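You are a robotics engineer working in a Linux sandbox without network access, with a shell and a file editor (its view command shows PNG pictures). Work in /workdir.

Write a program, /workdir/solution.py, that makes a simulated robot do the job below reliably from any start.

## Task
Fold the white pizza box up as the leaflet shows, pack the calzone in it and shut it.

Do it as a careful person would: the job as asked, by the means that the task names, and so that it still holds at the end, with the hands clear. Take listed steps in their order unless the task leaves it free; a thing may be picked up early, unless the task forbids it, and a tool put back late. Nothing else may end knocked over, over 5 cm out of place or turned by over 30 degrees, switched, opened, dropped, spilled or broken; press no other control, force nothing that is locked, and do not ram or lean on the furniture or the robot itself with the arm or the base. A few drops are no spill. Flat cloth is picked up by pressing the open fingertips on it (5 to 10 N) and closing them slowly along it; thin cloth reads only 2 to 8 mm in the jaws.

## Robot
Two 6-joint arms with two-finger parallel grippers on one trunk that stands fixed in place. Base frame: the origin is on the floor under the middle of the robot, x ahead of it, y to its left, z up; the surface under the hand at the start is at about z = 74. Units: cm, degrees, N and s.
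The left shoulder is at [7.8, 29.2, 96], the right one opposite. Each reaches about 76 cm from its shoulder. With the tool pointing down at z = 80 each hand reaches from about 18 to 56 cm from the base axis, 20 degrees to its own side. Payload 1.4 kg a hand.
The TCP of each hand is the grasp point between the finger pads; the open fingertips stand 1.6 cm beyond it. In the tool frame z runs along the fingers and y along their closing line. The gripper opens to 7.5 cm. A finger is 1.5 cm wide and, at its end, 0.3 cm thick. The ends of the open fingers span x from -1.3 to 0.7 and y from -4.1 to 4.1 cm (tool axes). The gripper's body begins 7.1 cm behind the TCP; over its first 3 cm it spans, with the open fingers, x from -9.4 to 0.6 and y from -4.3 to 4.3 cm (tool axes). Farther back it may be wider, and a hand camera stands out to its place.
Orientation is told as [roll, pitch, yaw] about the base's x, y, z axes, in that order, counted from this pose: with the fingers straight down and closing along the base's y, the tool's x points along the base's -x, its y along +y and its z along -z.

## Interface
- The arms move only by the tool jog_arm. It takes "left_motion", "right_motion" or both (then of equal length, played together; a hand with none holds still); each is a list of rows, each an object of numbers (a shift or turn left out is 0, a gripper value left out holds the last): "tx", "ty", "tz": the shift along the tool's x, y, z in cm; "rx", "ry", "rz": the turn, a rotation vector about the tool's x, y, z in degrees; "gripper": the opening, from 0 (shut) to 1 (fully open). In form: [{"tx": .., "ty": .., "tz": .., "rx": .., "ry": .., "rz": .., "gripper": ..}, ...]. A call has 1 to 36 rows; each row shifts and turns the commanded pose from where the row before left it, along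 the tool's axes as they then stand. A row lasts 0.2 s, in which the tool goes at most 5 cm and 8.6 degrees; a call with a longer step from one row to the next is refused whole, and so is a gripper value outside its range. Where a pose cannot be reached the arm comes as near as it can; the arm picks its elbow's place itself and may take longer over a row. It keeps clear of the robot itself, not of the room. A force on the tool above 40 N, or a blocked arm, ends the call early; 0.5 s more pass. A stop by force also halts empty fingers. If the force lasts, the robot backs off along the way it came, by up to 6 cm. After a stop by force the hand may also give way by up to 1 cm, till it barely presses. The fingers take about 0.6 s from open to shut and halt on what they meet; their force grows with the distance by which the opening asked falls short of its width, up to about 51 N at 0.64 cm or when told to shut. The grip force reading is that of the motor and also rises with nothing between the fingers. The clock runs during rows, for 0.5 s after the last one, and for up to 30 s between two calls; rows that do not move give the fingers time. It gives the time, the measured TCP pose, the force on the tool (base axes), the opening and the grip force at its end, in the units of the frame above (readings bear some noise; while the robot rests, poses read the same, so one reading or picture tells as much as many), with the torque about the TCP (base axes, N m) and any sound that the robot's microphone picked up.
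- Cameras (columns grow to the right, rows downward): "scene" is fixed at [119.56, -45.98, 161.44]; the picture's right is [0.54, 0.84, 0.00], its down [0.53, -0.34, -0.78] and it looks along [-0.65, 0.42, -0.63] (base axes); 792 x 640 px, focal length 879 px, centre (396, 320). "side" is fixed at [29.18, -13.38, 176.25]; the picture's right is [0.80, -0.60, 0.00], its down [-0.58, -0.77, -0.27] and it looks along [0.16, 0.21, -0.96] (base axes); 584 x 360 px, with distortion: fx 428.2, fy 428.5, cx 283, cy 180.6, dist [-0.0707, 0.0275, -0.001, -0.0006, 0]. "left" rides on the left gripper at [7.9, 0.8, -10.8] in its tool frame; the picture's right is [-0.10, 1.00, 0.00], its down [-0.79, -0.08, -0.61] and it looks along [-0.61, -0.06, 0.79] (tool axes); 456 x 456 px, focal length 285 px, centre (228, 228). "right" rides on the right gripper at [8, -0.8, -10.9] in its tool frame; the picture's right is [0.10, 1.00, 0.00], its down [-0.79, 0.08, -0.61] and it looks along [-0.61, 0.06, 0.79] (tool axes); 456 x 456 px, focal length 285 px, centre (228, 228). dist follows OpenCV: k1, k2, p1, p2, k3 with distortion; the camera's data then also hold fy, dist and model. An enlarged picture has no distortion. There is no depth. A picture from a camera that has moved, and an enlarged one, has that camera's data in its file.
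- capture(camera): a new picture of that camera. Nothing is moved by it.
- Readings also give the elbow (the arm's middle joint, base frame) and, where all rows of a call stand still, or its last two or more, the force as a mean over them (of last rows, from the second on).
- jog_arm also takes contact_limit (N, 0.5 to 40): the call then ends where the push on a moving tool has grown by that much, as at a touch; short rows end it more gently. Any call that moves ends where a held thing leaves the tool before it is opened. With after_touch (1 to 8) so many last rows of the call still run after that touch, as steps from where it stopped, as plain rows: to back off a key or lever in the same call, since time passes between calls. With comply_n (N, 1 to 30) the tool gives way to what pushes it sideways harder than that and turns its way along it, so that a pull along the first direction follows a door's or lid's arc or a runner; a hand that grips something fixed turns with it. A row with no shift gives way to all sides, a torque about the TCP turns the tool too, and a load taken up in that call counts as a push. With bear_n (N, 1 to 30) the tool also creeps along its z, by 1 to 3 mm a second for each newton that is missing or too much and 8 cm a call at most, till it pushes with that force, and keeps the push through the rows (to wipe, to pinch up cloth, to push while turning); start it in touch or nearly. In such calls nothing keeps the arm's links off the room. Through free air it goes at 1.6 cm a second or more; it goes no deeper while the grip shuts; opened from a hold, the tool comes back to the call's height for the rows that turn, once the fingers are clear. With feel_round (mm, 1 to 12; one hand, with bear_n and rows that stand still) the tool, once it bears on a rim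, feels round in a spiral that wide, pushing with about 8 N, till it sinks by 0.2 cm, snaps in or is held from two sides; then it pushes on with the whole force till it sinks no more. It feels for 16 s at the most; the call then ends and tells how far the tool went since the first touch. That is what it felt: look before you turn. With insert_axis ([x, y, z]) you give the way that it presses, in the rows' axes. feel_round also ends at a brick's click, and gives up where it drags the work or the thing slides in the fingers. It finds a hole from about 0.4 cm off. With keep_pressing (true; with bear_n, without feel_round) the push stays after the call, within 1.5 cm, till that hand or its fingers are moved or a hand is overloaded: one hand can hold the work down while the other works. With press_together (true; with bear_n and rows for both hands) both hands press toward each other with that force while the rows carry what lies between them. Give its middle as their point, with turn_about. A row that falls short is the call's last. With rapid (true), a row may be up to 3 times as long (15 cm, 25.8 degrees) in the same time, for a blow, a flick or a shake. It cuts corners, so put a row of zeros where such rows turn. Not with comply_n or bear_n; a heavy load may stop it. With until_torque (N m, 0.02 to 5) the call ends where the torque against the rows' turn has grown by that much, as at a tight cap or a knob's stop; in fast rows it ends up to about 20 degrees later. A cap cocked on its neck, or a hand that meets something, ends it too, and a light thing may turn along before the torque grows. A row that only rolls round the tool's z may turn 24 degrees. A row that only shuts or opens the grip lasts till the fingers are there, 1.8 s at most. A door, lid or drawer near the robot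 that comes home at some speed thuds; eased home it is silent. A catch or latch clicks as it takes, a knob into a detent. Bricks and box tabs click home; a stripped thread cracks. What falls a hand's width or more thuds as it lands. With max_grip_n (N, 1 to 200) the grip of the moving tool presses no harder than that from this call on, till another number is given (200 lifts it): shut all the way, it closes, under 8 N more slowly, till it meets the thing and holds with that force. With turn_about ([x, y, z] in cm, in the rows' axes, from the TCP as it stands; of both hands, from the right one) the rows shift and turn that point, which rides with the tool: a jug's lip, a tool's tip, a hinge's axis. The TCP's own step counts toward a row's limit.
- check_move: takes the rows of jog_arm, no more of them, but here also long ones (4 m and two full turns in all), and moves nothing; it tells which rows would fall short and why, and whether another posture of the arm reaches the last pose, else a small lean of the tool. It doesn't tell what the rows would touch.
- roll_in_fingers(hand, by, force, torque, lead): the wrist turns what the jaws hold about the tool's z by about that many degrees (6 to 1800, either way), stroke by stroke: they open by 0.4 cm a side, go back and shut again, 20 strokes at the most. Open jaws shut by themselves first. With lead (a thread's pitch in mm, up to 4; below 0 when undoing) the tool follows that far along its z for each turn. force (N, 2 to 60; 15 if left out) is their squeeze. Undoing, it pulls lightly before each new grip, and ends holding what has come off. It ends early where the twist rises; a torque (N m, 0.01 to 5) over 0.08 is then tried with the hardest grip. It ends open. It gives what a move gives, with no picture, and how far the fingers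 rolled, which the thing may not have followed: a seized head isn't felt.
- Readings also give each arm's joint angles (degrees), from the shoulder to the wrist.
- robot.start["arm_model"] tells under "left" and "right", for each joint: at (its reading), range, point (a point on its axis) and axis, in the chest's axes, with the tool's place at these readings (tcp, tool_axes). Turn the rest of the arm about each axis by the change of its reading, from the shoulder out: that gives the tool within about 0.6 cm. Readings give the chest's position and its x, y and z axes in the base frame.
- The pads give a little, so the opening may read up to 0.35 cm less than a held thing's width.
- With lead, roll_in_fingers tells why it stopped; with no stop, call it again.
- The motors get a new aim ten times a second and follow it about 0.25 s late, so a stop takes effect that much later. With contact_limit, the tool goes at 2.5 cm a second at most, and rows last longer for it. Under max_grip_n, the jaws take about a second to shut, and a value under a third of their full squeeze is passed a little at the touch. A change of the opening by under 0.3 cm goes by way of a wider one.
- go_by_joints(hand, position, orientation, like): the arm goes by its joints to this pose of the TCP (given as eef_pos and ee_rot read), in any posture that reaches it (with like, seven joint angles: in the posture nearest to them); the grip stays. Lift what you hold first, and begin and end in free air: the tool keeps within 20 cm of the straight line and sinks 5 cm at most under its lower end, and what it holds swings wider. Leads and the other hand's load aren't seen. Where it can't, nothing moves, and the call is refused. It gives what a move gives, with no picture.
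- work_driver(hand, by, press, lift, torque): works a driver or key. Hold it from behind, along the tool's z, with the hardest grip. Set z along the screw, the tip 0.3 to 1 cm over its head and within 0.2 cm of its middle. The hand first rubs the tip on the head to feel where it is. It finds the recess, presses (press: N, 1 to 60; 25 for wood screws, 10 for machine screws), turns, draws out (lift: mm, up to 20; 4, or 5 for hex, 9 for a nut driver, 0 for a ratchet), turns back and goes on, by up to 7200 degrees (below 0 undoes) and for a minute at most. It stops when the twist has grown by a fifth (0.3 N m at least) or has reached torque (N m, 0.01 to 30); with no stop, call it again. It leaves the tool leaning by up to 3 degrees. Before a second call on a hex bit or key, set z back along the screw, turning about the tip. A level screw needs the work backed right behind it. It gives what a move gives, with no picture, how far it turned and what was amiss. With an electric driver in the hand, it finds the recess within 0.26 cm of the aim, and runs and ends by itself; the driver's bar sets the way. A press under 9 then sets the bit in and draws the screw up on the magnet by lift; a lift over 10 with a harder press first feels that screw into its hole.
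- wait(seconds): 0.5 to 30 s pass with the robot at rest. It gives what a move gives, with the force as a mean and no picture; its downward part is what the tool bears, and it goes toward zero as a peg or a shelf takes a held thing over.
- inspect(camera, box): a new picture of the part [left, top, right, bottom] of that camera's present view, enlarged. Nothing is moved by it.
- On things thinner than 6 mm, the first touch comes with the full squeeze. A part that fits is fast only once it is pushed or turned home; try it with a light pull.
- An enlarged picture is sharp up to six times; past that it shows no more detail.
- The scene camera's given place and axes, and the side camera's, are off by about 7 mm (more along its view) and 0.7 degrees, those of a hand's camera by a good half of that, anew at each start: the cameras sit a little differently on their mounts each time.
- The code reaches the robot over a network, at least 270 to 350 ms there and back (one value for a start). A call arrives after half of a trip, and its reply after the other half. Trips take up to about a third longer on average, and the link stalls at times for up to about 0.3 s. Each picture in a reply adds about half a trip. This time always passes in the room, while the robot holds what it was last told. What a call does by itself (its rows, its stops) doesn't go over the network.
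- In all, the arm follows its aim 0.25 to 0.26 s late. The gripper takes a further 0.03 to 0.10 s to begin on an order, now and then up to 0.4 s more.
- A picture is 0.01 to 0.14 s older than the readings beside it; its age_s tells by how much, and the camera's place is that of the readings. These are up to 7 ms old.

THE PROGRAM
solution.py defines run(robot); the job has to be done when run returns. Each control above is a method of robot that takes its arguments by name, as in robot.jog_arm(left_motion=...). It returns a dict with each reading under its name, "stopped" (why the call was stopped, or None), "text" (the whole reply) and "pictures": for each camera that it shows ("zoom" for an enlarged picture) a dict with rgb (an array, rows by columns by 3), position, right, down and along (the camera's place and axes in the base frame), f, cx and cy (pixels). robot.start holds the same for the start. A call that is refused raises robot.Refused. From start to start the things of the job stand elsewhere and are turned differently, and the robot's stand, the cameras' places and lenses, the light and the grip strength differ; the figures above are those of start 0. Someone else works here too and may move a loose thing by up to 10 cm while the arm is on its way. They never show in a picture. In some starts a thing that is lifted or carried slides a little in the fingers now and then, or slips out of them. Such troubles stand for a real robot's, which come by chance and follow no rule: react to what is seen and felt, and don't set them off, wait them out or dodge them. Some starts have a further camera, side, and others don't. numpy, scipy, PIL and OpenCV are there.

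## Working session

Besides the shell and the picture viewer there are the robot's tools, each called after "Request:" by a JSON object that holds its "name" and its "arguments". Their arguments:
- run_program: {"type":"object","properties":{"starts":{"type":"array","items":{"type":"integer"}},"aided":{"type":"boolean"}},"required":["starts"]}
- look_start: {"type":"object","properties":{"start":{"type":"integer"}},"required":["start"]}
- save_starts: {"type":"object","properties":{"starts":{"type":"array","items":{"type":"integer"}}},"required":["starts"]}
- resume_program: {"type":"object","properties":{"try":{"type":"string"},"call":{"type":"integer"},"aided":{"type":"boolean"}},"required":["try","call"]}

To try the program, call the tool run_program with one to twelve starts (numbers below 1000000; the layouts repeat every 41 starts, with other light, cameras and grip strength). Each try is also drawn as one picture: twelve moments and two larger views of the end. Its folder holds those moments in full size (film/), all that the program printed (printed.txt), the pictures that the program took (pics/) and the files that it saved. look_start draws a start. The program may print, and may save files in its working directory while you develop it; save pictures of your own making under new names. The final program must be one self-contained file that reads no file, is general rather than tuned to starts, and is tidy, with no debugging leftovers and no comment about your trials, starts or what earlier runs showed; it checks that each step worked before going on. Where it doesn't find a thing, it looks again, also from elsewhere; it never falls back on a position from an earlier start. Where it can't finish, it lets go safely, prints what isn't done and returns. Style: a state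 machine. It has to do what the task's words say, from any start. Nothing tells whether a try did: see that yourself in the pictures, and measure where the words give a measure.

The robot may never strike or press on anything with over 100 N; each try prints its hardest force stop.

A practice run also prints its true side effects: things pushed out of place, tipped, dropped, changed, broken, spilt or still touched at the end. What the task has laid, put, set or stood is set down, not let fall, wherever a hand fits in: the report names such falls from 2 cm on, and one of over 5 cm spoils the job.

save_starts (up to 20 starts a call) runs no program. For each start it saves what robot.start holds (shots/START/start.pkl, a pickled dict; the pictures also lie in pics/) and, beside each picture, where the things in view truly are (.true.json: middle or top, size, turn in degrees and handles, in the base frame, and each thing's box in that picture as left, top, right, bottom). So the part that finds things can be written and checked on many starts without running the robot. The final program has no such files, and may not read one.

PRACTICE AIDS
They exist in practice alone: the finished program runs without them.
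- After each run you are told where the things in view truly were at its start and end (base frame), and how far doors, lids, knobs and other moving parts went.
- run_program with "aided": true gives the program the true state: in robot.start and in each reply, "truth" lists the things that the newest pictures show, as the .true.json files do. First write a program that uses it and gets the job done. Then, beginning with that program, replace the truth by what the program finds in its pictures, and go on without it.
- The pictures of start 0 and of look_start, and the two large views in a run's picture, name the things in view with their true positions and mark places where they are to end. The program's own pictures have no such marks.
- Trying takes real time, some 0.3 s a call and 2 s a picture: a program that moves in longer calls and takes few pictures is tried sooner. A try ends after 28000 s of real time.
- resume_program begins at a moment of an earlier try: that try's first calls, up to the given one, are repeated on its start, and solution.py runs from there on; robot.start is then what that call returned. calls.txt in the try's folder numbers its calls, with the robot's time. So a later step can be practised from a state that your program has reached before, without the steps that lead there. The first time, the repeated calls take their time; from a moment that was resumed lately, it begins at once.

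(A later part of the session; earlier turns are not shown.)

```bash
cd /workdir && ls && wc -l src/*.py && cat src/k_job.py
```

```text
__pycache__
a1.py
a2.py
a3.py
batch.py
cm.pkl
cmap.py
cmap0.txt
cmap1.txt
cmap_hoist.npy
cmap_iw.npy
cmap_lbe.npy
cmap_lfP.npy
cmap_lfS.npy
cmap_lfe.npy
cmap_lsP.npy
cmap_lsS.npy
cmap_lwP.npy
cmap_lwS.npy
cmap_raise.npy
cmap_rbe.npy
cmap_rfe.npy
cmap_roll.npy
cmap_rsP.npy
cmap_rsS.npy
cmap_rwP.npy
cmap_rwS.npy
cmap_shut.npy
core.py
cshow.py
dev.py
e1.py
e2.py
ed.py
fit22.pkl
fn.sh
kin.py
lay.py
layouts.pkl
lg
lib.py
m1.txt
m2.txt
mk.py
mkb.py
mock.py
mockA.txt
mockB.txt
mz.py
o.py
o1.txt
o2.py
o2.txt
off.py
old
p1.py
p2.py
p3.py
p4.py
p5.py
p6.py
pics
pst.py
replay.py
runs
s36.py
shots
snap
sol_104.py
solution.py
src
src_094
start0
t1.py
t10.py
t11.py
t12.py
t13.py
t14.py
t15.py
t16.py
t2.py
t3.py
t4.py
t40.py
t41.py
t42.py
t43.py
t44.py
t45.py
t46.py
t47.py
t48.py
t49.py
t5.py
t50.py
t51.py
t52.py
t53.py
t6.py
t60.py
t61.py
t62.py
t7.py
t8.py
t9.py
todo.txt
tools.py
top.py
tr.sh
v
vis.py
whatif.py
why.py
    85 src/a_base.py
   184 src/b_arm.py
   135 src/c_box.py
   136 src/d_hands.py
   244 src/e_plan.py
   278 src/f_work.py
   345 src/g_folds.py
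   250 src/h_see.py
   319 src/i_eyes.py
   287 src/j_work.py
   434 src/k_job.py
  2697 total


# ---------------------------------------------------------------- the job

EARS = [f'{side} {end} ear' for end in ENDS for side in SIDES]
WINGS = [f'{side} lid wing' for side in SIDES]
SIDE_WALLS = [f'{side} side' for side in SIDES]
RAISED = {'front wall': 51, 'wall top': 3, 'inner wall': 27}
SPRUNG = {'front wall': 52, 'wall top': 36, 'inner wall': 76}
AJAR = {'back wall': 42, 'lid': 19}
CREASED = 18
SOFT_GRIP = 5
# What each state is to bring about, and how often it may be entered.
STATES = {
    'survey': ('finding the blank, the leaflet and the board', 3),
    'calibrate': ('measuring the arms against the blank', 3),
    'crease_front': ('creasing the inner wall', 9),
    'raise_sides': ('raising the side walls', 20),
    'fold_ears': ('folding the ears in', 16),
    'square_sides': ('setting the side walls upright', 20),
    'raise_front': ('raising the front wall', 8),
    'roll_front': ('rolling the inner wall in and latching it', 9),
    'fold_flap': ('folding the flap of the lid', 10),
    'fold_wings': ('folding the wings of the lid', 22),
    'raise_lid': ('raising the back wall and the lid', 7),
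    'pack': ('packing the calzone', 9),
    'shut_lid': ('shutting the lid', 7),
    'press_lid': ('pressing the lid home', 8),
    'return_board': ('putting the serving board back', 7),
    'finish': ('clearing the hands', 4),
    'move_board': ('sliding the serving board aside', 9),
    'recover': ('getting clear and finding the box again', 25)}
ASIDES = ('move_board', 'recover')


class Job(Worker):
    """The state machine. Each state takes one step, looks at the outcome and names the state that follows."""

    def __init__(self, robot):
        super().__init__(robot)
        self.views, self.interrupted = [], 'survey'

    def run(self, state='survey'):
        visits = Counter()
        while state:
            visits[state] += 1
            if visits[state] > STATES[state][1]:
                return self.give_up(self.interrupted if state in ASIDES else state)
            before = self.box
            try:
                following = getattr(self, state)()
            except (Trouble, self.hands.robot.Refused) as trouble:
                print(f'Trouble while {STATES[state][0]}: {trouble}')
                self.interrupted = self.interrupted if state in ASIDES else state
                self.setbacks += 1
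                following = 'move_board' if isinstance(trouble, Cramped) else 'recover'
            if 'recover' not in (state, following):
                in_vain = state == following and np.abs(numbers_of(self.box) - numbers_of(before))[3:].max() < 5
                self.setbacks = self.setbacks + 0.35 if in_vain else 0
            state = following
        print('The box is folded, the calzone is in it and the lid is shut.')

    def give_up(self, state):
        with suppress(Trouble, self.hands.robot.Refused):
            self.let_go()
        left = list(STATES)[list(STATES).index(state):-3] or [state]
        print('Not done: ' + '; '.join(STATES[name][0] for name in left) + '.')

    def recover(self):
        self.let_go()
        if self.edge:
            self.look(self.box, self.handled)
        return self.interrupted

    def move_board(self):
        """Make room for the box; the board is put back at the end."""
        self.locate_board()
        self.home = self.board if self.home is None else self.home
        goal = self.aside()
        if goal is None:
            return self.interrupted
        self.strokes['board'] += 1
        self.drag(goal)
        return 'move_board'

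    def survey(self):
        """Find the blank and what stands round it, from more lookouts if the first are not enough."""
        views = []
        for k, posture in enumerate(LOOKOUTS):
            views += self.lookout(posture)
            if k in (0, 3):
                views += [self.eyes.take(camera) for camera in self.eyes.fixed]
            self.box = self.eyes.find_blank(views) if k else None
            if self.box and self.find_things(views):
                self.views = views
                return 'calibrate'
        raise Trouble('they are not all to be seen')

    def find_things(self, views):
        views = [view.without(map(self.box.outline, NAMES)) for view in views]
        self.leaflet, self.board = find_leaflet(views), find_board(views)
        return self.leaflet is not None and self.board is not None

    def calibrate(self):
        """Each hand looks at the blank from many sides, which tells how its arm and its camera err."""
        views, targets = self.views, self.box.at(np.array([0, -9, 9, 0, 0]), np.array([0, 0, 0, -12, 18]))
        points = edges_of(self.box, self.box.middle + Z * 99).points
        for hand in HANDS:
            plans = [plan for plan in self.outlooks(hand, targets, (24, 32), 300) if self.in_sight(plan, points).sum() > 70]
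            for plan in tour(plans, self.hands.joints(hand), 8):
                with suppress(Trouble):
                    self.approach(plan)
                    views.append(self.eyes.take(hand, self.screens))
                    self.box = self.eyes.align(views, views[-1:], self.box)
                    for each in HANDS:
                        self.hands.settle(each)
        views = [view for view in views if self.eyes.shows(view, self.box)]
        if min(sum(view.camera == hand for view in views) for hand in HANDS) < 4 or not self.find_things(views):
            return 'survey'
        self.box = self.eyes.align(views, [], self.box)
        self.edge = find_edge([view.without(map(self.box.outline, NAMES), self.things) for view in views], self.box, self.leaflet[2] + 90)
        self.views = []
        return 'crease_front' if self.edge else 'survey'

    def crease_front(self):
        """The inner wall's edge is bent up now, while a hand still has room to pinch it."""
        if sum(self.box.angles[name] for name in FRONT) > CREASED:
            return 'raise_sides'
        self.break_crease('inner wall')
        return 'crease_front'

    def wanting(self, names, angle, ease):
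        """Those of these creases that are not folded far enough; each stroke on one lowers the demand."""
        return [name for name in names if self.box.angles[name] < angle - ease * min(self.strokes[name], 3)]

    def one_of(self, names):
        """The first of these; after each setback, the next."""
        return names[int(self.setbacks) % len(names)]

    def fold(self, name, stroke, top, hold, rest):
        """One more pinch or sweep on a panel. Where the finger has slipped off before, it goes in deeper."""
        slips = min(self.strokes['slip', name], 2)
        if self.box.angles[name] < CREASED + 4.5 * slips:
            self.break_crease(name)
        else:
            self.sweep(partial(stroke, name=name, top=top + 3 * min(self.strokes[name], 3), lap=1.2 + 0.45 * slips), name, hold, rest)
            self.strokes[name if self.box.angles[name] > rest - 20 else ('slip', name)] += 1

    def raise_sides(self):
        names = self.wanting(SIDE_WALLS, 86, 4)
        if not names:
            return 'fold_ears'
        self.fold(self.one_of(sorted(names, key=lambda name: -round(self.box.angles[name] / 10))), side_sweep, 162, 25, 89)
        return 'raise_sides'

    def fold_ears(self):
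        names, hands = self.wanting(EARS, 88, 3), self.hands
        if not names:
            return 'square_sides'
        name = self.one_of(sorted(names, key=lambda name: self.choose(ear_sweep(self.box, name))[0]))
        hand, path, _ = self.begin(partial(ear_sweep, name=name))
        self.come_down(hand, path)
        hands.track({hand: path[2:3]}, 3)
        hands.move(hand, path[3:5])
        self.come_down(hand, path[4:])
        hands.move(hand, path[6:8], 1.0)
        if not hands.track({hand: path[8:-2]}, 4, jam=2):
            raise Trouble('an ear has jammed')
        hands.wait(15)
        hands.move(hand, path[-2:], 1.5)
        hands.settle(hand)
        self.strokes[name] += 1
        self.look(self.box.folded({PANELS[name].parent: 78, name: 92}), [PANELS[name].parent, name])
        return 'fold_ears'

    def square_sides(self):
        """A side wall that leans out holds its ear too high for the inner wall to roll over it."""
        for name in SIDE_WALLS:
            if self.box.angles[name] < 87 - 3 * self.strokes['upright', name]:
                hand, path, _ = self.begin(partial(uprighting, name=name))
                self.hold_wall(hand, path)
                self.strokes['upright', name] += 1
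                self.look(self.box.folded({name: 90}), [name])
                return 'square_sides'
        return 'raise_front'

    def raise_front(self):
        hands = self.hands
        if self.box.angles['front wall'] > 35:
            return 'roll_front'
        hand, path, _ = self.begin(front_raise, lambda box: front_roll(box.folded(RAISED)))
        self.come_down(hand, path)
        hands.move(hand, path[2:5], 1.0)
        hands.track({hand: path[5:]})
        hands.wait(10)
        end = path[-1]._replace(force=NO_FORCE)
        hands.move(hand, [end._replace(tip=end.tip + Z * up - self.box.v * out) for up, out in ((1.5, 1), (3, 4), (3, 8))], 1.5)
        hands.settle(hand)
        self.look(self.box.folded(RAISED), ['front wall'])
        return 'raise_front'

    def roll_front(self):
        """Roll the inner wall in, squeeze the double wall flat, and press on its top until the tabs click home."""
        hands = self.hands
        if self.box.latched:
            return 'fold_flap'
        hand, path, _ = self.begin(partial(front_roll, wider=self.strokes['roll'] % 3 * 0.4))
        self.strokes['roll'] += 1
        wall, clicks = path[-1], hands.clicks
        self.come_down(hand, path)
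        hands.move(hand, path[2:4], 1.0)
        hands.track({hand: path[4:6]}, 6)
        for pose in path[6:-2]:
            hands.track({hand: [pose]}, 8, free=self.box.v, max_grip_n=25)
            if hands.pose(hand)[0][2] > pose.tip[2] + 2:
                break
        for lean, down in ((0, 26), (0, 31), (-10, 31), (-16, 31), (0, 35)):
            astride = 0.5 < hands.opening(hand) < 3.2 and hands.pose(hand)[0][2] < wall.tip[2] + 2.2
            if not astride or hands.clicks >= clicks + 2:
                break
            grip = wall._replace(axes=turn(self.box.u, lean) @ wall.axes, force=NO_FORCE)
            loosened = [shut_jaws(grip, hands.opening(hand) + 0.4)] * 4 * (down > 26)
            if not hands.play({hand: loosened + [grip] * 7}, max_grip_n=FULL_GRIP) and 0.5 < hands.opening(hand) < 1.25:
                pressing = wall._replace(force=-Z * down, spot=HEEL)
                hands.play({hand: [pressing] * 6}, max_grip_n=4)
                hands.play({hand: [shut_jaws(pressing, 1.3)] * 6})
        loose = hands.goal[hand]._replace(gap=hands.opening(hand) + 2, force=NO_FORCE, tip=hands.pose(hand)[0] + Z * 0.7)
        hands.move(hand, [loose] * 4 + [loose._replace(tip=loose.tip + Z * 7)], max_grip_n=FULL_GRIP)
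        hands.settle(hand)
        if hands.clicks >= clicks + 2:
            self.look(self.box.folded(LATCHED))
        else:
            self.look(self.box.folded(LATCHED if hands.clicks > clicks else SPRUNG), ['front wall'])
        for name in SIDE_WALLS:
            self.strokes['upright', name] = 0
        return 'roll_front' if self.box.latched else 'square_sides'

    def flap_wanting(self):
        return self.wanting(['lid flap'], 54, 3)

    def fold_flap(self):
        """The flap is folded only part of the way, as its spring is what holds the lid shut."""
        if not self.flap_wanting():
            return 'fold_wings'
        self.fold('lid flap', lid_sweep, 115, 3, 62)
        return 'fold_flap'

    def fold_wings(self):
        names = self.wanting(WINGS, 92, 1)
        if not names:
            return 'fold_flap' if self.flap_wanting() else 'raise_lid'
        self.fold(self.one_of(sorted(names, key=lambda name: -round(self.box.angles[name] / 10))), lid_sweep, 165, 25, 94)
        return 'fold_wings'

    def raise_lid(self):
        hands = self.hands
        if self.box.slope > 8:
            return 'pack'
        hand, path, _ = self.begin(hoist)
        hands.move(hand, path[1:2], 2)
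        hands.move(hand, path[2:3] * 5, max_grip_n=12)
        hands.move(hand, [pose._replace(force=Z * 2) for pose in path[3:-2]], 1.5)
        hands.wait(8)
        hands.move(hand, path[-4:-6:-1], 1.5)
        loose = shut_jaws(path[-5], 2.5)
        hands.move(hand, [loose] * 4 + [loose._replace(tip=loose.tip + Z * 8)], max_grip_n=FULL_GRIP)
        hands.settle(hand)
        self.look(self.box.folded({'back wall': 14, 'lid': -2.5}), ['back wall'])
        return 'raise_lid'

    def see_calzone(self, views, near, span):
        """Where the calzone lies, on the board, on the table or in the box; None if these views do not show it."""
        place = find_calzone(views, near, span)
        if place is None:
            return None
        foot = np.r_[place[:2], TABLE]
        in_box = np.abs((foot - self.box.middle) @ self.box.axes).max() < 8
        height = CARD if in_box else BOARD * (block_gap(foot, board_blocks(self.board)[:1]) < 0)
        place, score = fit_calzone(views, place, height)
        return Lie(np.r_[place[:2], TABLE + height], place[2]) if score > 0.3 else None

    def locate_calzone(self):
        """Find the calzone and its board, from the lookouts if need be. Gives the calzone and the views of it."""
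        for views in self.glances():
            self.see_board(views)
            calzone = self.see_calzone(views, (self.board + self.box.middle) / 2, 32)
            if calzone:
                return calzone, views
        raise Trouble('the calzone is not to be seen')

    def pack_plans(self, calzone, box):
        """The cost of packing the calzone in a box, and the best plans to pick it up and to put it down."""
        best, beside = (np.inf, None, None), [board_blocks(self.board)[0], calzone_block(calzone)]
        things = leaflet_blocks(self.leaflet)
        picks = [pick for arm in self.arms.values() for pick in feasible(arm, pick_ways(calzone), things, box.blocks(), beside, 6)]
        for pick in picks:
            worse = pick.cost - min(other.cost for other in picks)
            for put in feasible(pick.arm, put_ways(box, pick.path[2], calzone), things, box.blocks(), most=1):
                best = min(best, (2 * worse + put.cost, pick, put), key=lambda plans: plans[0])
        return best

    def pack(self):
        hands = self.hands
        calzone, views = self.locate_calzone()
        ends = calzone.foot + level(calzone.yaw) * np.array([[-5.2], [5.2]])
        if np.abs((ends - self.box.middle) @ self.box.axes).max() < 8.3:
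            self.contents = [calzone_block(calzone)]
            return 'shut_lid'
        self.arrange(lambda box, _: self.pack_plans(calzone, box)[0])
        _, pick, put = self.pack_plans(calzone, self.box)
        if pick is None:
            raise Trouble('no arm reaches both the calzone and the box')
        hand = pick.hand
        self.make_way(pick)
        self.make_way(put)
        self.approach(pick)
        close = [self.eyes.take(camera, points=calzone.foot + RING * 12) for camera in (hand, *self.eyes.fixed)]
        seen = self.see_calzone(close, calzone.foot, 4)
        if seen is None or np.linalg.norm(seen.foot - calzone.foot) > 1.8 or abs(wrap(seen.yaw - calzone.yaw, 180)) > 15:
            return 'pack'
        calzone = self.see_calzone(views + close, calzone.foot, 4) or seen
        path = nearest_path(pick_ways(calzone), pick.path[1], 0)
        if self.pick_up(hand, path):
            self.travel(hand, put.q[0], 0, SOFT_GRIP, load=5)
        if hands.opening(hand) > 2 and hands.goal[hand].gap == 0:
            path = nearest_path(put_ways(self.box, path[2], calzone), put.path[1], 0)
            hands.move(hand, [shut_jaws(pose) for pose in path[1:3]], 1.5, max_grip_n=SOFT_GRIP)
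            hands.move(hand, path[3:4] * 4 + path[4:], 2)
        hands.settle(hand)
        self.look(self.box)
        return 'pack'

    def pick_up(self, hand, path):
        """Grip the calzone gently and lift it, unless the jaws have caught only its narrow end or its top."""
        hands = self.hands
        self.come_down(hand, path)
        hands.track({hand: path[2:3]}, 3)
        grip = shut_jaws(hands.goal[hand])
        grip = grip._replace(force=grip.force - Z * 1.5)
        hands.move(hand, [shut_jaws(grip, JAWS)] * 3 + [grip] * 9, max_grip_n=SOFT_GRIP)
        if hands.opening(hand) < 4.9 - 0.4 * self.strokes['pick']:
            self.strokes['pick'] += 1
            hands.move(hand, path[2:3] * 4 + path[3:], 2)
            return False
        hands.move(hand, [shut_jaws(path[3])], 1.5, max_grip_n=SOFT_GRIP)
        return hands.opening(hand) > 2

    def shut_lid(self):
        """One hand brings the lid over from behind while the other tucks its flap in behind the front wall."""
        hands = self.hands
        if self.box.slope > 150:
            return 'press_lid'
        hand, path, tuck = self.begin(shut)
        other, over = OTHER[hand], len(path) - len(TUCK)
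        self.come_down(hand, path)
        hands.move(hand, path[2:4], 1.0)
        if not hands.track({hand: path[4:over]}, 3, jam=1.3):
            self.back_off(hand, path[:over])
            raise Trouble('a wing has caught on a side wall')
        for deeper in (0, 0.5, 1, None):
            hands.move(other, tuck[4:6], 2)
            if deeper is None:
                self.back_off(hand, path[:over])
                raise Trouble('the flap does not go in behind the front wall')
            both = {hand: path[over:], other: [pose._replace(tip=pose.tip + self.box.v * deeper) for pose in tuck[5:]]}
            if hands.track({each: both[each][1:TUCKED] for each in HANDS}, 6, 1.0, jam=1.5):
                break
            hands.play({each: both[each][TUCKED - 3::-2] for each in HANDS}, 1.5)
        hands.play({each: [pose for pose in both[each][TUCKED:] for _ in range(2)] for each in HANDS}, 1.5)
        hands.move(other, tuck[:1])
        hands.settle(other)
        self.pin = None
        self.back_off(hand, path[:over])
        hands.wait(10)
        self.look(self.box.folded(SHUT), ['back wall', 'lid flap'])
        return 'shut_lid'

    def back_off(self, hand, path):
        """Let the lid spring open again, with the hand that pushed it going back along its path."""
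        here = np.argmin([np.linalg.norm(pose.tip - self.hands.pose(hand)[0]) for pose in path])
        self.hands.move(hand, [pose._replace(force=NO_FORCE) for pose in path[here:6:-1]] + path[:1], 1.8)
        self.hands.settle(hand)
        self.box = self.box.folded(AJAR)

    def press_lid(self):
        """A lid whose flap is in, but not all the way, is pressed down near its front edge."""
        hands = self.hands
        if self.box.slope < 150:
            return 'shut_lid'
        if self.is_shut():
            return 'return_board'
        hand, path, _ = self.begin(press)
        self.come_down(hand, path)
        hands.track({hand: path[2:]}, 4, 1.0)
        hands.wait(5)
        hands.move(hand, path[1::-1], 1.5)
        hands.settle(hand)
        self.strokes['press'] += 1
        self.look(self.box.folded(SHUT), ['back wall'])
        return 'press_lid'

    def is_shut(self):
        return self.box.slope > (177 if self.strokes['press'] else 179.5)

    def return_board(self):
        if self.home is None:
            return 'finish'
        self.locate_board()
        if self.displacement < 2.5 and abs(wrap(self.board[2] - self.home[2], 180)) < 12:
            return 'finish'
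        self.drag(self.home)
        return 'return_board'

    def finish(self):
        for hand in HANDS:
            self.travel(hand, mirrored(PARKING[1], hand), 0)
        self.look(self.box, ['back wall'])
        return None if self.is_shut() else 'press_lid'


def tour(plans, start, count):
    """Some of the plans, with postures as unlike as can be, in an order that keeps the ways between them short."""
    postures, chosen = np.array([start] + [plan.q[0] for plan in plans]), [0]
    apart = np.linalg.norm((postures[:, None] - postures) * [1.5, 1.5, 1.5, 1, 1, 0.5], axis=-1)
    for _ in range(min(count, len(plans))):
        chosen.append(apart[chosen].min(0).argmax())
    order = [chosen.pop(0)]
    while chosen:
        order.append(chosen.pop(apart[order[-1], chosen].argmin()))
    return [plans[k - 1] for k in order[1:]]


def run(robot):
    Job(robot).run()
```

```bash
cd /workdir && cat src/j_work.py
```

```text
# ---------------------------------------------------------------- looking and doing

LOOKOUTS = np.array([(swing, -22, 100, 85, 90, 0) for swing in (0, -40, -20, 20)], float)
# The line of sight, in a hand camera's axes, to the part of its picture that the fingers leave free.
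FREE_SIGHT = unit([0, -0.36, 1])
PINCH_LEANS = (20, 30, 10)


def mirrored(q, hand):
    return q * [1 if hand == 'left' else -1, 1, 1, 1, 1, 1]


def shut_jaws(pose, gap=0.0):
    return pose._replace(gap=gap)


class Worker(Bench):
    """The bench with eyes: it finds things, and aims each stroke by what it sees just before."""

    def __init__(self, robot):
        super().__init__(Hands(robot))
        self.eyes = Eyes(self.hands)
        self.handled = []

    def lookout(self, posture):
        """Both arms go to a posture that is high and near their shoulders; gives their pictures from there."""
        for hand in HANDS:
            self.hands.settle(hand)
        paths = {hand: [Pose(*arm.pose(q), JAWS, NO_FORCE) for q in np.linspace(self.hands.joints(hand), mirrored(posture, hand), 9)[1:]]
                 for hand, arm in self.arms.items()}
        trouble = self.hands.play(paths, 4.5)
        if trouble:
            raise Trouble(f'the arms were stopped: {trouble}')
        return [self.eyes.take(hand) for hand in HANDS]

    def outlooks(self, hand, targets, distances, most=40):
        """Plans for a hand to have one of the targets in the free part of its camera's picture."""
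        axes = attitudes((0, 20, 40), 8, 12)
        position, camera = self.eyes.mounted(hand, np.zeros(3), axes)
        tips = np.array([target - position - camera @ FREE_SIGHT * distance for target in targets for distance in distances])
        axes = np.tile(axes, (len(tips), 1, 1))
        tips = tips.reshape(-1, 3)
        high = tips[:, 2] > TABLE + HOVER
        ways = Ways(tips[high, None], axes[high, None], np.zeros(1), np.zeros((1, 3)), self.random.random(high.sum()))
        room = [block._replace(half=block.half + 2) for block in self.things + self.box.blocks()]
        return feasible(self.arms[hand], ways, room, [], most=most)

    def in_sight(self, plan, points):
        """Which of these points the camera has in the free part of its picture at a plan's start."""
        position, axes = self.eyes.mounted(plan.hand, *plan.path[0][:2])
        local = (points - position) @ axes
        x, y = (local[:, :2] / np.maximum(local[:, 2:], 0.01)).T
        return (np.abs(x) < 0.76) & (y > -0.76) & (y < np.minimum(np.abs(x) - 0.25, 0.3))

    def view_from_elsewhere(self, box, names, views):
        """A hand's picture of some panels, from another side than these views."""
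        target = np.concatenate([box.outline(name) for name in names]).mean(0)
        sides = unit(np.array([view.position for view in views if view.camera in HANDS] + [target - Z]) - target)

        def merit(plan):
            position = self.eyes.mounted(plan.hand, *plan.path[0][:2])[0]
            edges = edges_of(box, position, NAMES if 'base' in names else names)
            return (np.sqrt(edges.weights @ self.in_sight(plan, edges.points)) * min(1 - (sides @ unit(position - target)).max(), 0.15)
                    / (1 + np.abs(plan.q[0] - self.hands.joints(plan.hand)).max() / 200))

        plans = [plan for hand in HANDS for plan in self.outlooks(hand, [target], (22, 30), 25)]
        if not plans:
            raise Trouble('no hand can look at the box')
        plan = max(plans, key=merit)
        self.approach(plan)
        return self.eyes.take(plan.hand, self.screens)

    @property
    def screens(self):
        """What may stand between a camera and the box."""
        return leaflet_blocks(self.leaflet) + self.contents

    def fixed_views(self, box, margin):
        points = box.rim()
        return [self.eyes.take(camera, self.screens, points + unit(points - box.middle) * margin) for camera in self.eyes.fixed]

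    def look(self, expected, loose=()):
        """Find the box, which should be as expected but for its loose creases; look from elsewhere until that is sure."""
        self.unpin()
        self.box, self.handled = expected, loose
        views = [self.eyes.take(hand, self.screens) for hand in HANDS] + self.fixed_views(expected, 3)
        fit = self.eyes.locate(views, expected, loose)
        if 'base' in fit.unsure:
            views = views[:2] + self.fixed_views(expected, 14)
            fit = self.eyes.search(views, expected, loose)
        for _ in range(3):
            if not fit.unsure:
                break
            if 'base' not in fit.unsure:
                self.box = fit.box
            views.append(self.view_from_elsewhere(self.box, fit.unsure, views))
            fit = self.eyes.search(views, expected, loose) if 'base' in fit.unsure else self.eyes.locate(views, expected, loose, fit.box)
        if 'base' in fit.unsure:
            raise Trouble('the box is not to be seen')
        self.box, self.handled = fit.box, []

    def aim(self, plan, ways):
        """With a hand at a plan's start, see that the box is still there; gives the plan's path for the box as it is."""
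        def changed(fit):
            change = np.abs(numbers_of(fit.box) - numbers_of(self.box))
            return 'base' in fit.unsure or change.max() > 15 or np.linalg.norm(change[:2]) > 1.5

        views = [self.eyes.take(plan.hand, self.screens)]
        fit = self.eyes.locate(views, self.box, shift=0.4)
        if fit.unsure or changed(fit):
            views += [self.eyes.take(OTHER[plan.hand], self.screens)] + self.fixed_views(self.box, 3)
            fit = self.eyes.locate(views, self.box, shift=0.4)
        if changed(fit):
            raise Trouble('the box is not as it was')
        self.box = fit.box
        view, first = views[0], plan.path[1]
        astray = view.slack[3:] + np.cross(np.radians(view.slack[:3]), first.tip - view.pivot)
        return nearest_path(ways(self.box), first, -astray)

    def arrange(self, rate):
        """Take the box, if need be, to a place for which rate(box, limit) is low."""
        for _ in range(3):
            goal = self.better_place(rate)
            if not goal:
                return
            for _ in range(5):
                if self.move_box(self.roads().to(goal)):
                    break
            if rate(self.box, np.inf) < EASY + 2:
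                return

    def move_box(self, road):
        """Take the box along a road as far as one hold allows. Tells whether that was all the way."""
        for count in sorted({min(len(road), count) for count in (20, 16, 13, 10, 8, 6, 5, 4, 3, 2)} - {1}, reverse=True):
            plans = self.carry_plans(road[:count]) or self.slide_plans(road[:count])
            if plans and max(plan.cost for plan in plans) < 3 + 18 / count:
                (self.slide if len(plans) > 1 else self.carry)(plans)
                self.look(road[count - 1])
                return count == len(road)
        if len(road) > 1:
            raise Trouble('the arms cannot move the box from there')
        return True

    def carry(self, plans):
        plan, = plans
        self.make_way(plan)
        self.approach(plan)
        self.hold_wall(plan.hand, self.aim(plan, self.carried(plan)))

    def hold_wall(self, hand, path):
        """Grip a standing wall, take it along a path and let go of it."""
        self.hands.move(hand, path[1:2], 2)
        self.hands.move(hand, path[2:3] * 5 + path[3:-2], 1.5, max_grip_n=30)
        self.hands.move(hand, path[-2:-1] * 4 + path[-1:], 2)
        self.hands.settle(hand)

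    def carried(self, plan):
        """A plan's ways as they are for a box that lies a little differently."""
        middle = self.box.middle
        return lambda box: plan.ways._replace(tips=plan.ways.tips + box.middle - middle)

    def slide(self, plans):
        self.make_way(plans[0])
        for plan in plans:
            self.approach(plan)
        self.aim(plans[0], self.carried(plans[0]))
        self.press_along({plan.hand: plan.path for plan in plans})

    def press_along(self, paths):
        """The hands come down on something flat, slide it along their paths and go up again."""
        def play(part, pace):
            if self.hands.play({hand: path[part] for hand, path in paths.items()}, pace):
                raise Trouble('a hand was stopped while sliding')

        for part, pace in ((slice(1, 2), 3), (slice(2, 4), 1.5)):
            for hand in paths:
                self.hands.settle(hand)
            play(part, pace)
        self.hands.track({hand: with_drag(path[3:-2]) for hand, path in paths.items()}, free=Z)
        play(slice(-2, None), 3)
        for hand in paths:
            self.hands.settle(hand)

    def glances(self):
        """Pictures from all cameras: first as the arms stand, then from one lookout after the other."""
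        for posture in (None, *LOOKOUTS[2:]):
            for hand in HANDS * (posture is not None):
                self.travel(hand, mirrored(posture, hand), JAWS)
            yield [self.eyes.take(camera) for camera in (*self.eyes.fixed, *HANDS)]

    def see_board(self, views, span=14):
        """Find the serving board near its last place. Tells whether these views show it."""
        board = find_board(views, self.board, span)
        self.board = self.board if board is None else board
        return board is not None

    def locate_board(self):
        if not any(self.see_board(views, 28) for views in self.glances()):
            raise Trouble('the serving board is not to be seen')

    def drag(self, goal):
        """Slide the serving board to a place."""
        plans, was = self.drag_plans(goal), self.board
        if not plans:
            raise Trouble('no arm can slide the serving board')
        plan = plans[0]
        self.make_way(plan)
        self.approach(plan)
        if not self.see_board(next(self.glances())) or np.linalg.norm((self.board - was)[:2]) > 2.5:
            raise Trouble('the serving board is not as it was')
        self.press_along({plan.hand: nearest_path(drag_ways(way_to(self.board, goal)), plan.path[1], 0)})
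        self.board = goal

    def begin(self, stroke, *later):
        """Get ready for stroke(box): the box within reach for it and later ones, one hand holding it if need be.

        Gives the other hand, which is then at the stroke's start, its path, and the path of the one that holds.
        """
        hands, held = self.hands, None
        self.arrange(partial(self.rate, (stroke, *later)))
        _, work, pin = self.choose(stroke(self.box))
        if work is None:
            raise Trouble('the arms do not reach there')
        self.make_way(pin or work)
        if pin:
            self.approach(pin)
            pin.path = held = self.aim(pin, lambda box: stroke(box).pins)
            hands.move(pin.hand, held[1:2])
            hands.settle(pin.hand)
            self.pin = pin
            hands.move(pin.hand, held[2:4], 1.5)
        self.approach(work)
        path = self.aim(work, lambda box: stroke(box).ways)
        touched = stroke(self.box).touched
        self.handled = ['front wall'] if 'front wall' in touched else ['back wall'] if 'lid' in touched else touched
        return work.hand, path, held

    def come_down(self, hand, path):
        self.hands.move(hand, path[1:2])
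        self.hands.settle(hand)

    def break_crease(self, name):
        """Pinch a flat panel's edge up; after each try in vain, with the fingers leaning otherwise."""
        hands, flat = self.hands, self.box.angles[name]
        hand, path, _ = self.begin(partial(pinch, name=name, lean=PINCH_LEANS[self.strokes['pinch', name] % len(PINCH_LEANS)]))
        self.come_down(hand, path)
        hands.move(hand, [path[2], path[3], path[3]], 1.0)
        hands.move(hand, [shut_jaws(pose) for pose in path[3:4] * 5 + path[4:8]], 1.5, max_grip_n=14)
        hands.move(hand, [path[7]._replace(force=path[7].force * 0.3)] * 5 + path[8:], 2.5, max_grip_n=FULL_GRIP)
        hands.settle(hand)
        self.look(self.box.folded({name: 22}), [name])
        self.strokes['pinch', name] += self.box.angles[name] < flat + 4

    def sweep(self, stroke, name, hold, rest):
        """Fold a panel well past where it is to rest, hold it there, and let it spring back."""
        hands = self.hands
        hand, path, _ = self.begin(stroke)
        self.come_down(hand, path)
        hands.move(hand, path[2:5], 1.0)
        hands.track({hand: path[5:]})
        hands.wait(hold)
        back = [pose._replace(force=NO_FORCE, tip=pose.tip - unit(pose.force) * 0.3) for pose in path[:6:-1]]
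        hands.move(hand, back + path[:1], 1.8)
        hands.settle(hand)
        self.look(self.box.folded({name: rest}), carried_by(name))

    def let_go(self):
        """Take both hands out of whatever they are in, and up."""
        for hand in sorted(HANDS, key=lambda hand: bool(self.pin and self.pin.hand == hand)):
            gap = self.hands.opening(hand)
            self.hands.settle(hand, gap + 1.5 if gap > 0.15 else 0)
            here = self.hands.goal[hand]
            rise = TABLE + HOVER + 1.5 - here.tip[2]
            if rise > 2:
                out = here._replace(tip=here.tip - here.axes[:, 2] * min(rise, 3))
                self.hands.play({hand: [here] * 4 + [out, out._replace(tip=np.r_[out.tip[:2], here.tip[2] + rise])]}, 2, max_grip_n=FULL_GRIP)
                self.hands.settle(hand)
        self.pin = None


def nearest_path(ways, pose, shift):
    """Of some ways, the one whose second pose is nearest to this, shifted."""
    axes = np.broadcast_to(ways.axes, ways.tips.shape + (3,))
    k = np.argmin(np.linalg.norm(ways.tips[:, 1] - pose.tip, axis=-1) + 10 * np.linalg.norm(axes[:, 1] - pose.axes, axis=(1, 2)))
    return [Pose(*pose) for pose in zip(ways.tips[k] + shift, axes[k], ways.gaps, ways.forces)]
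```

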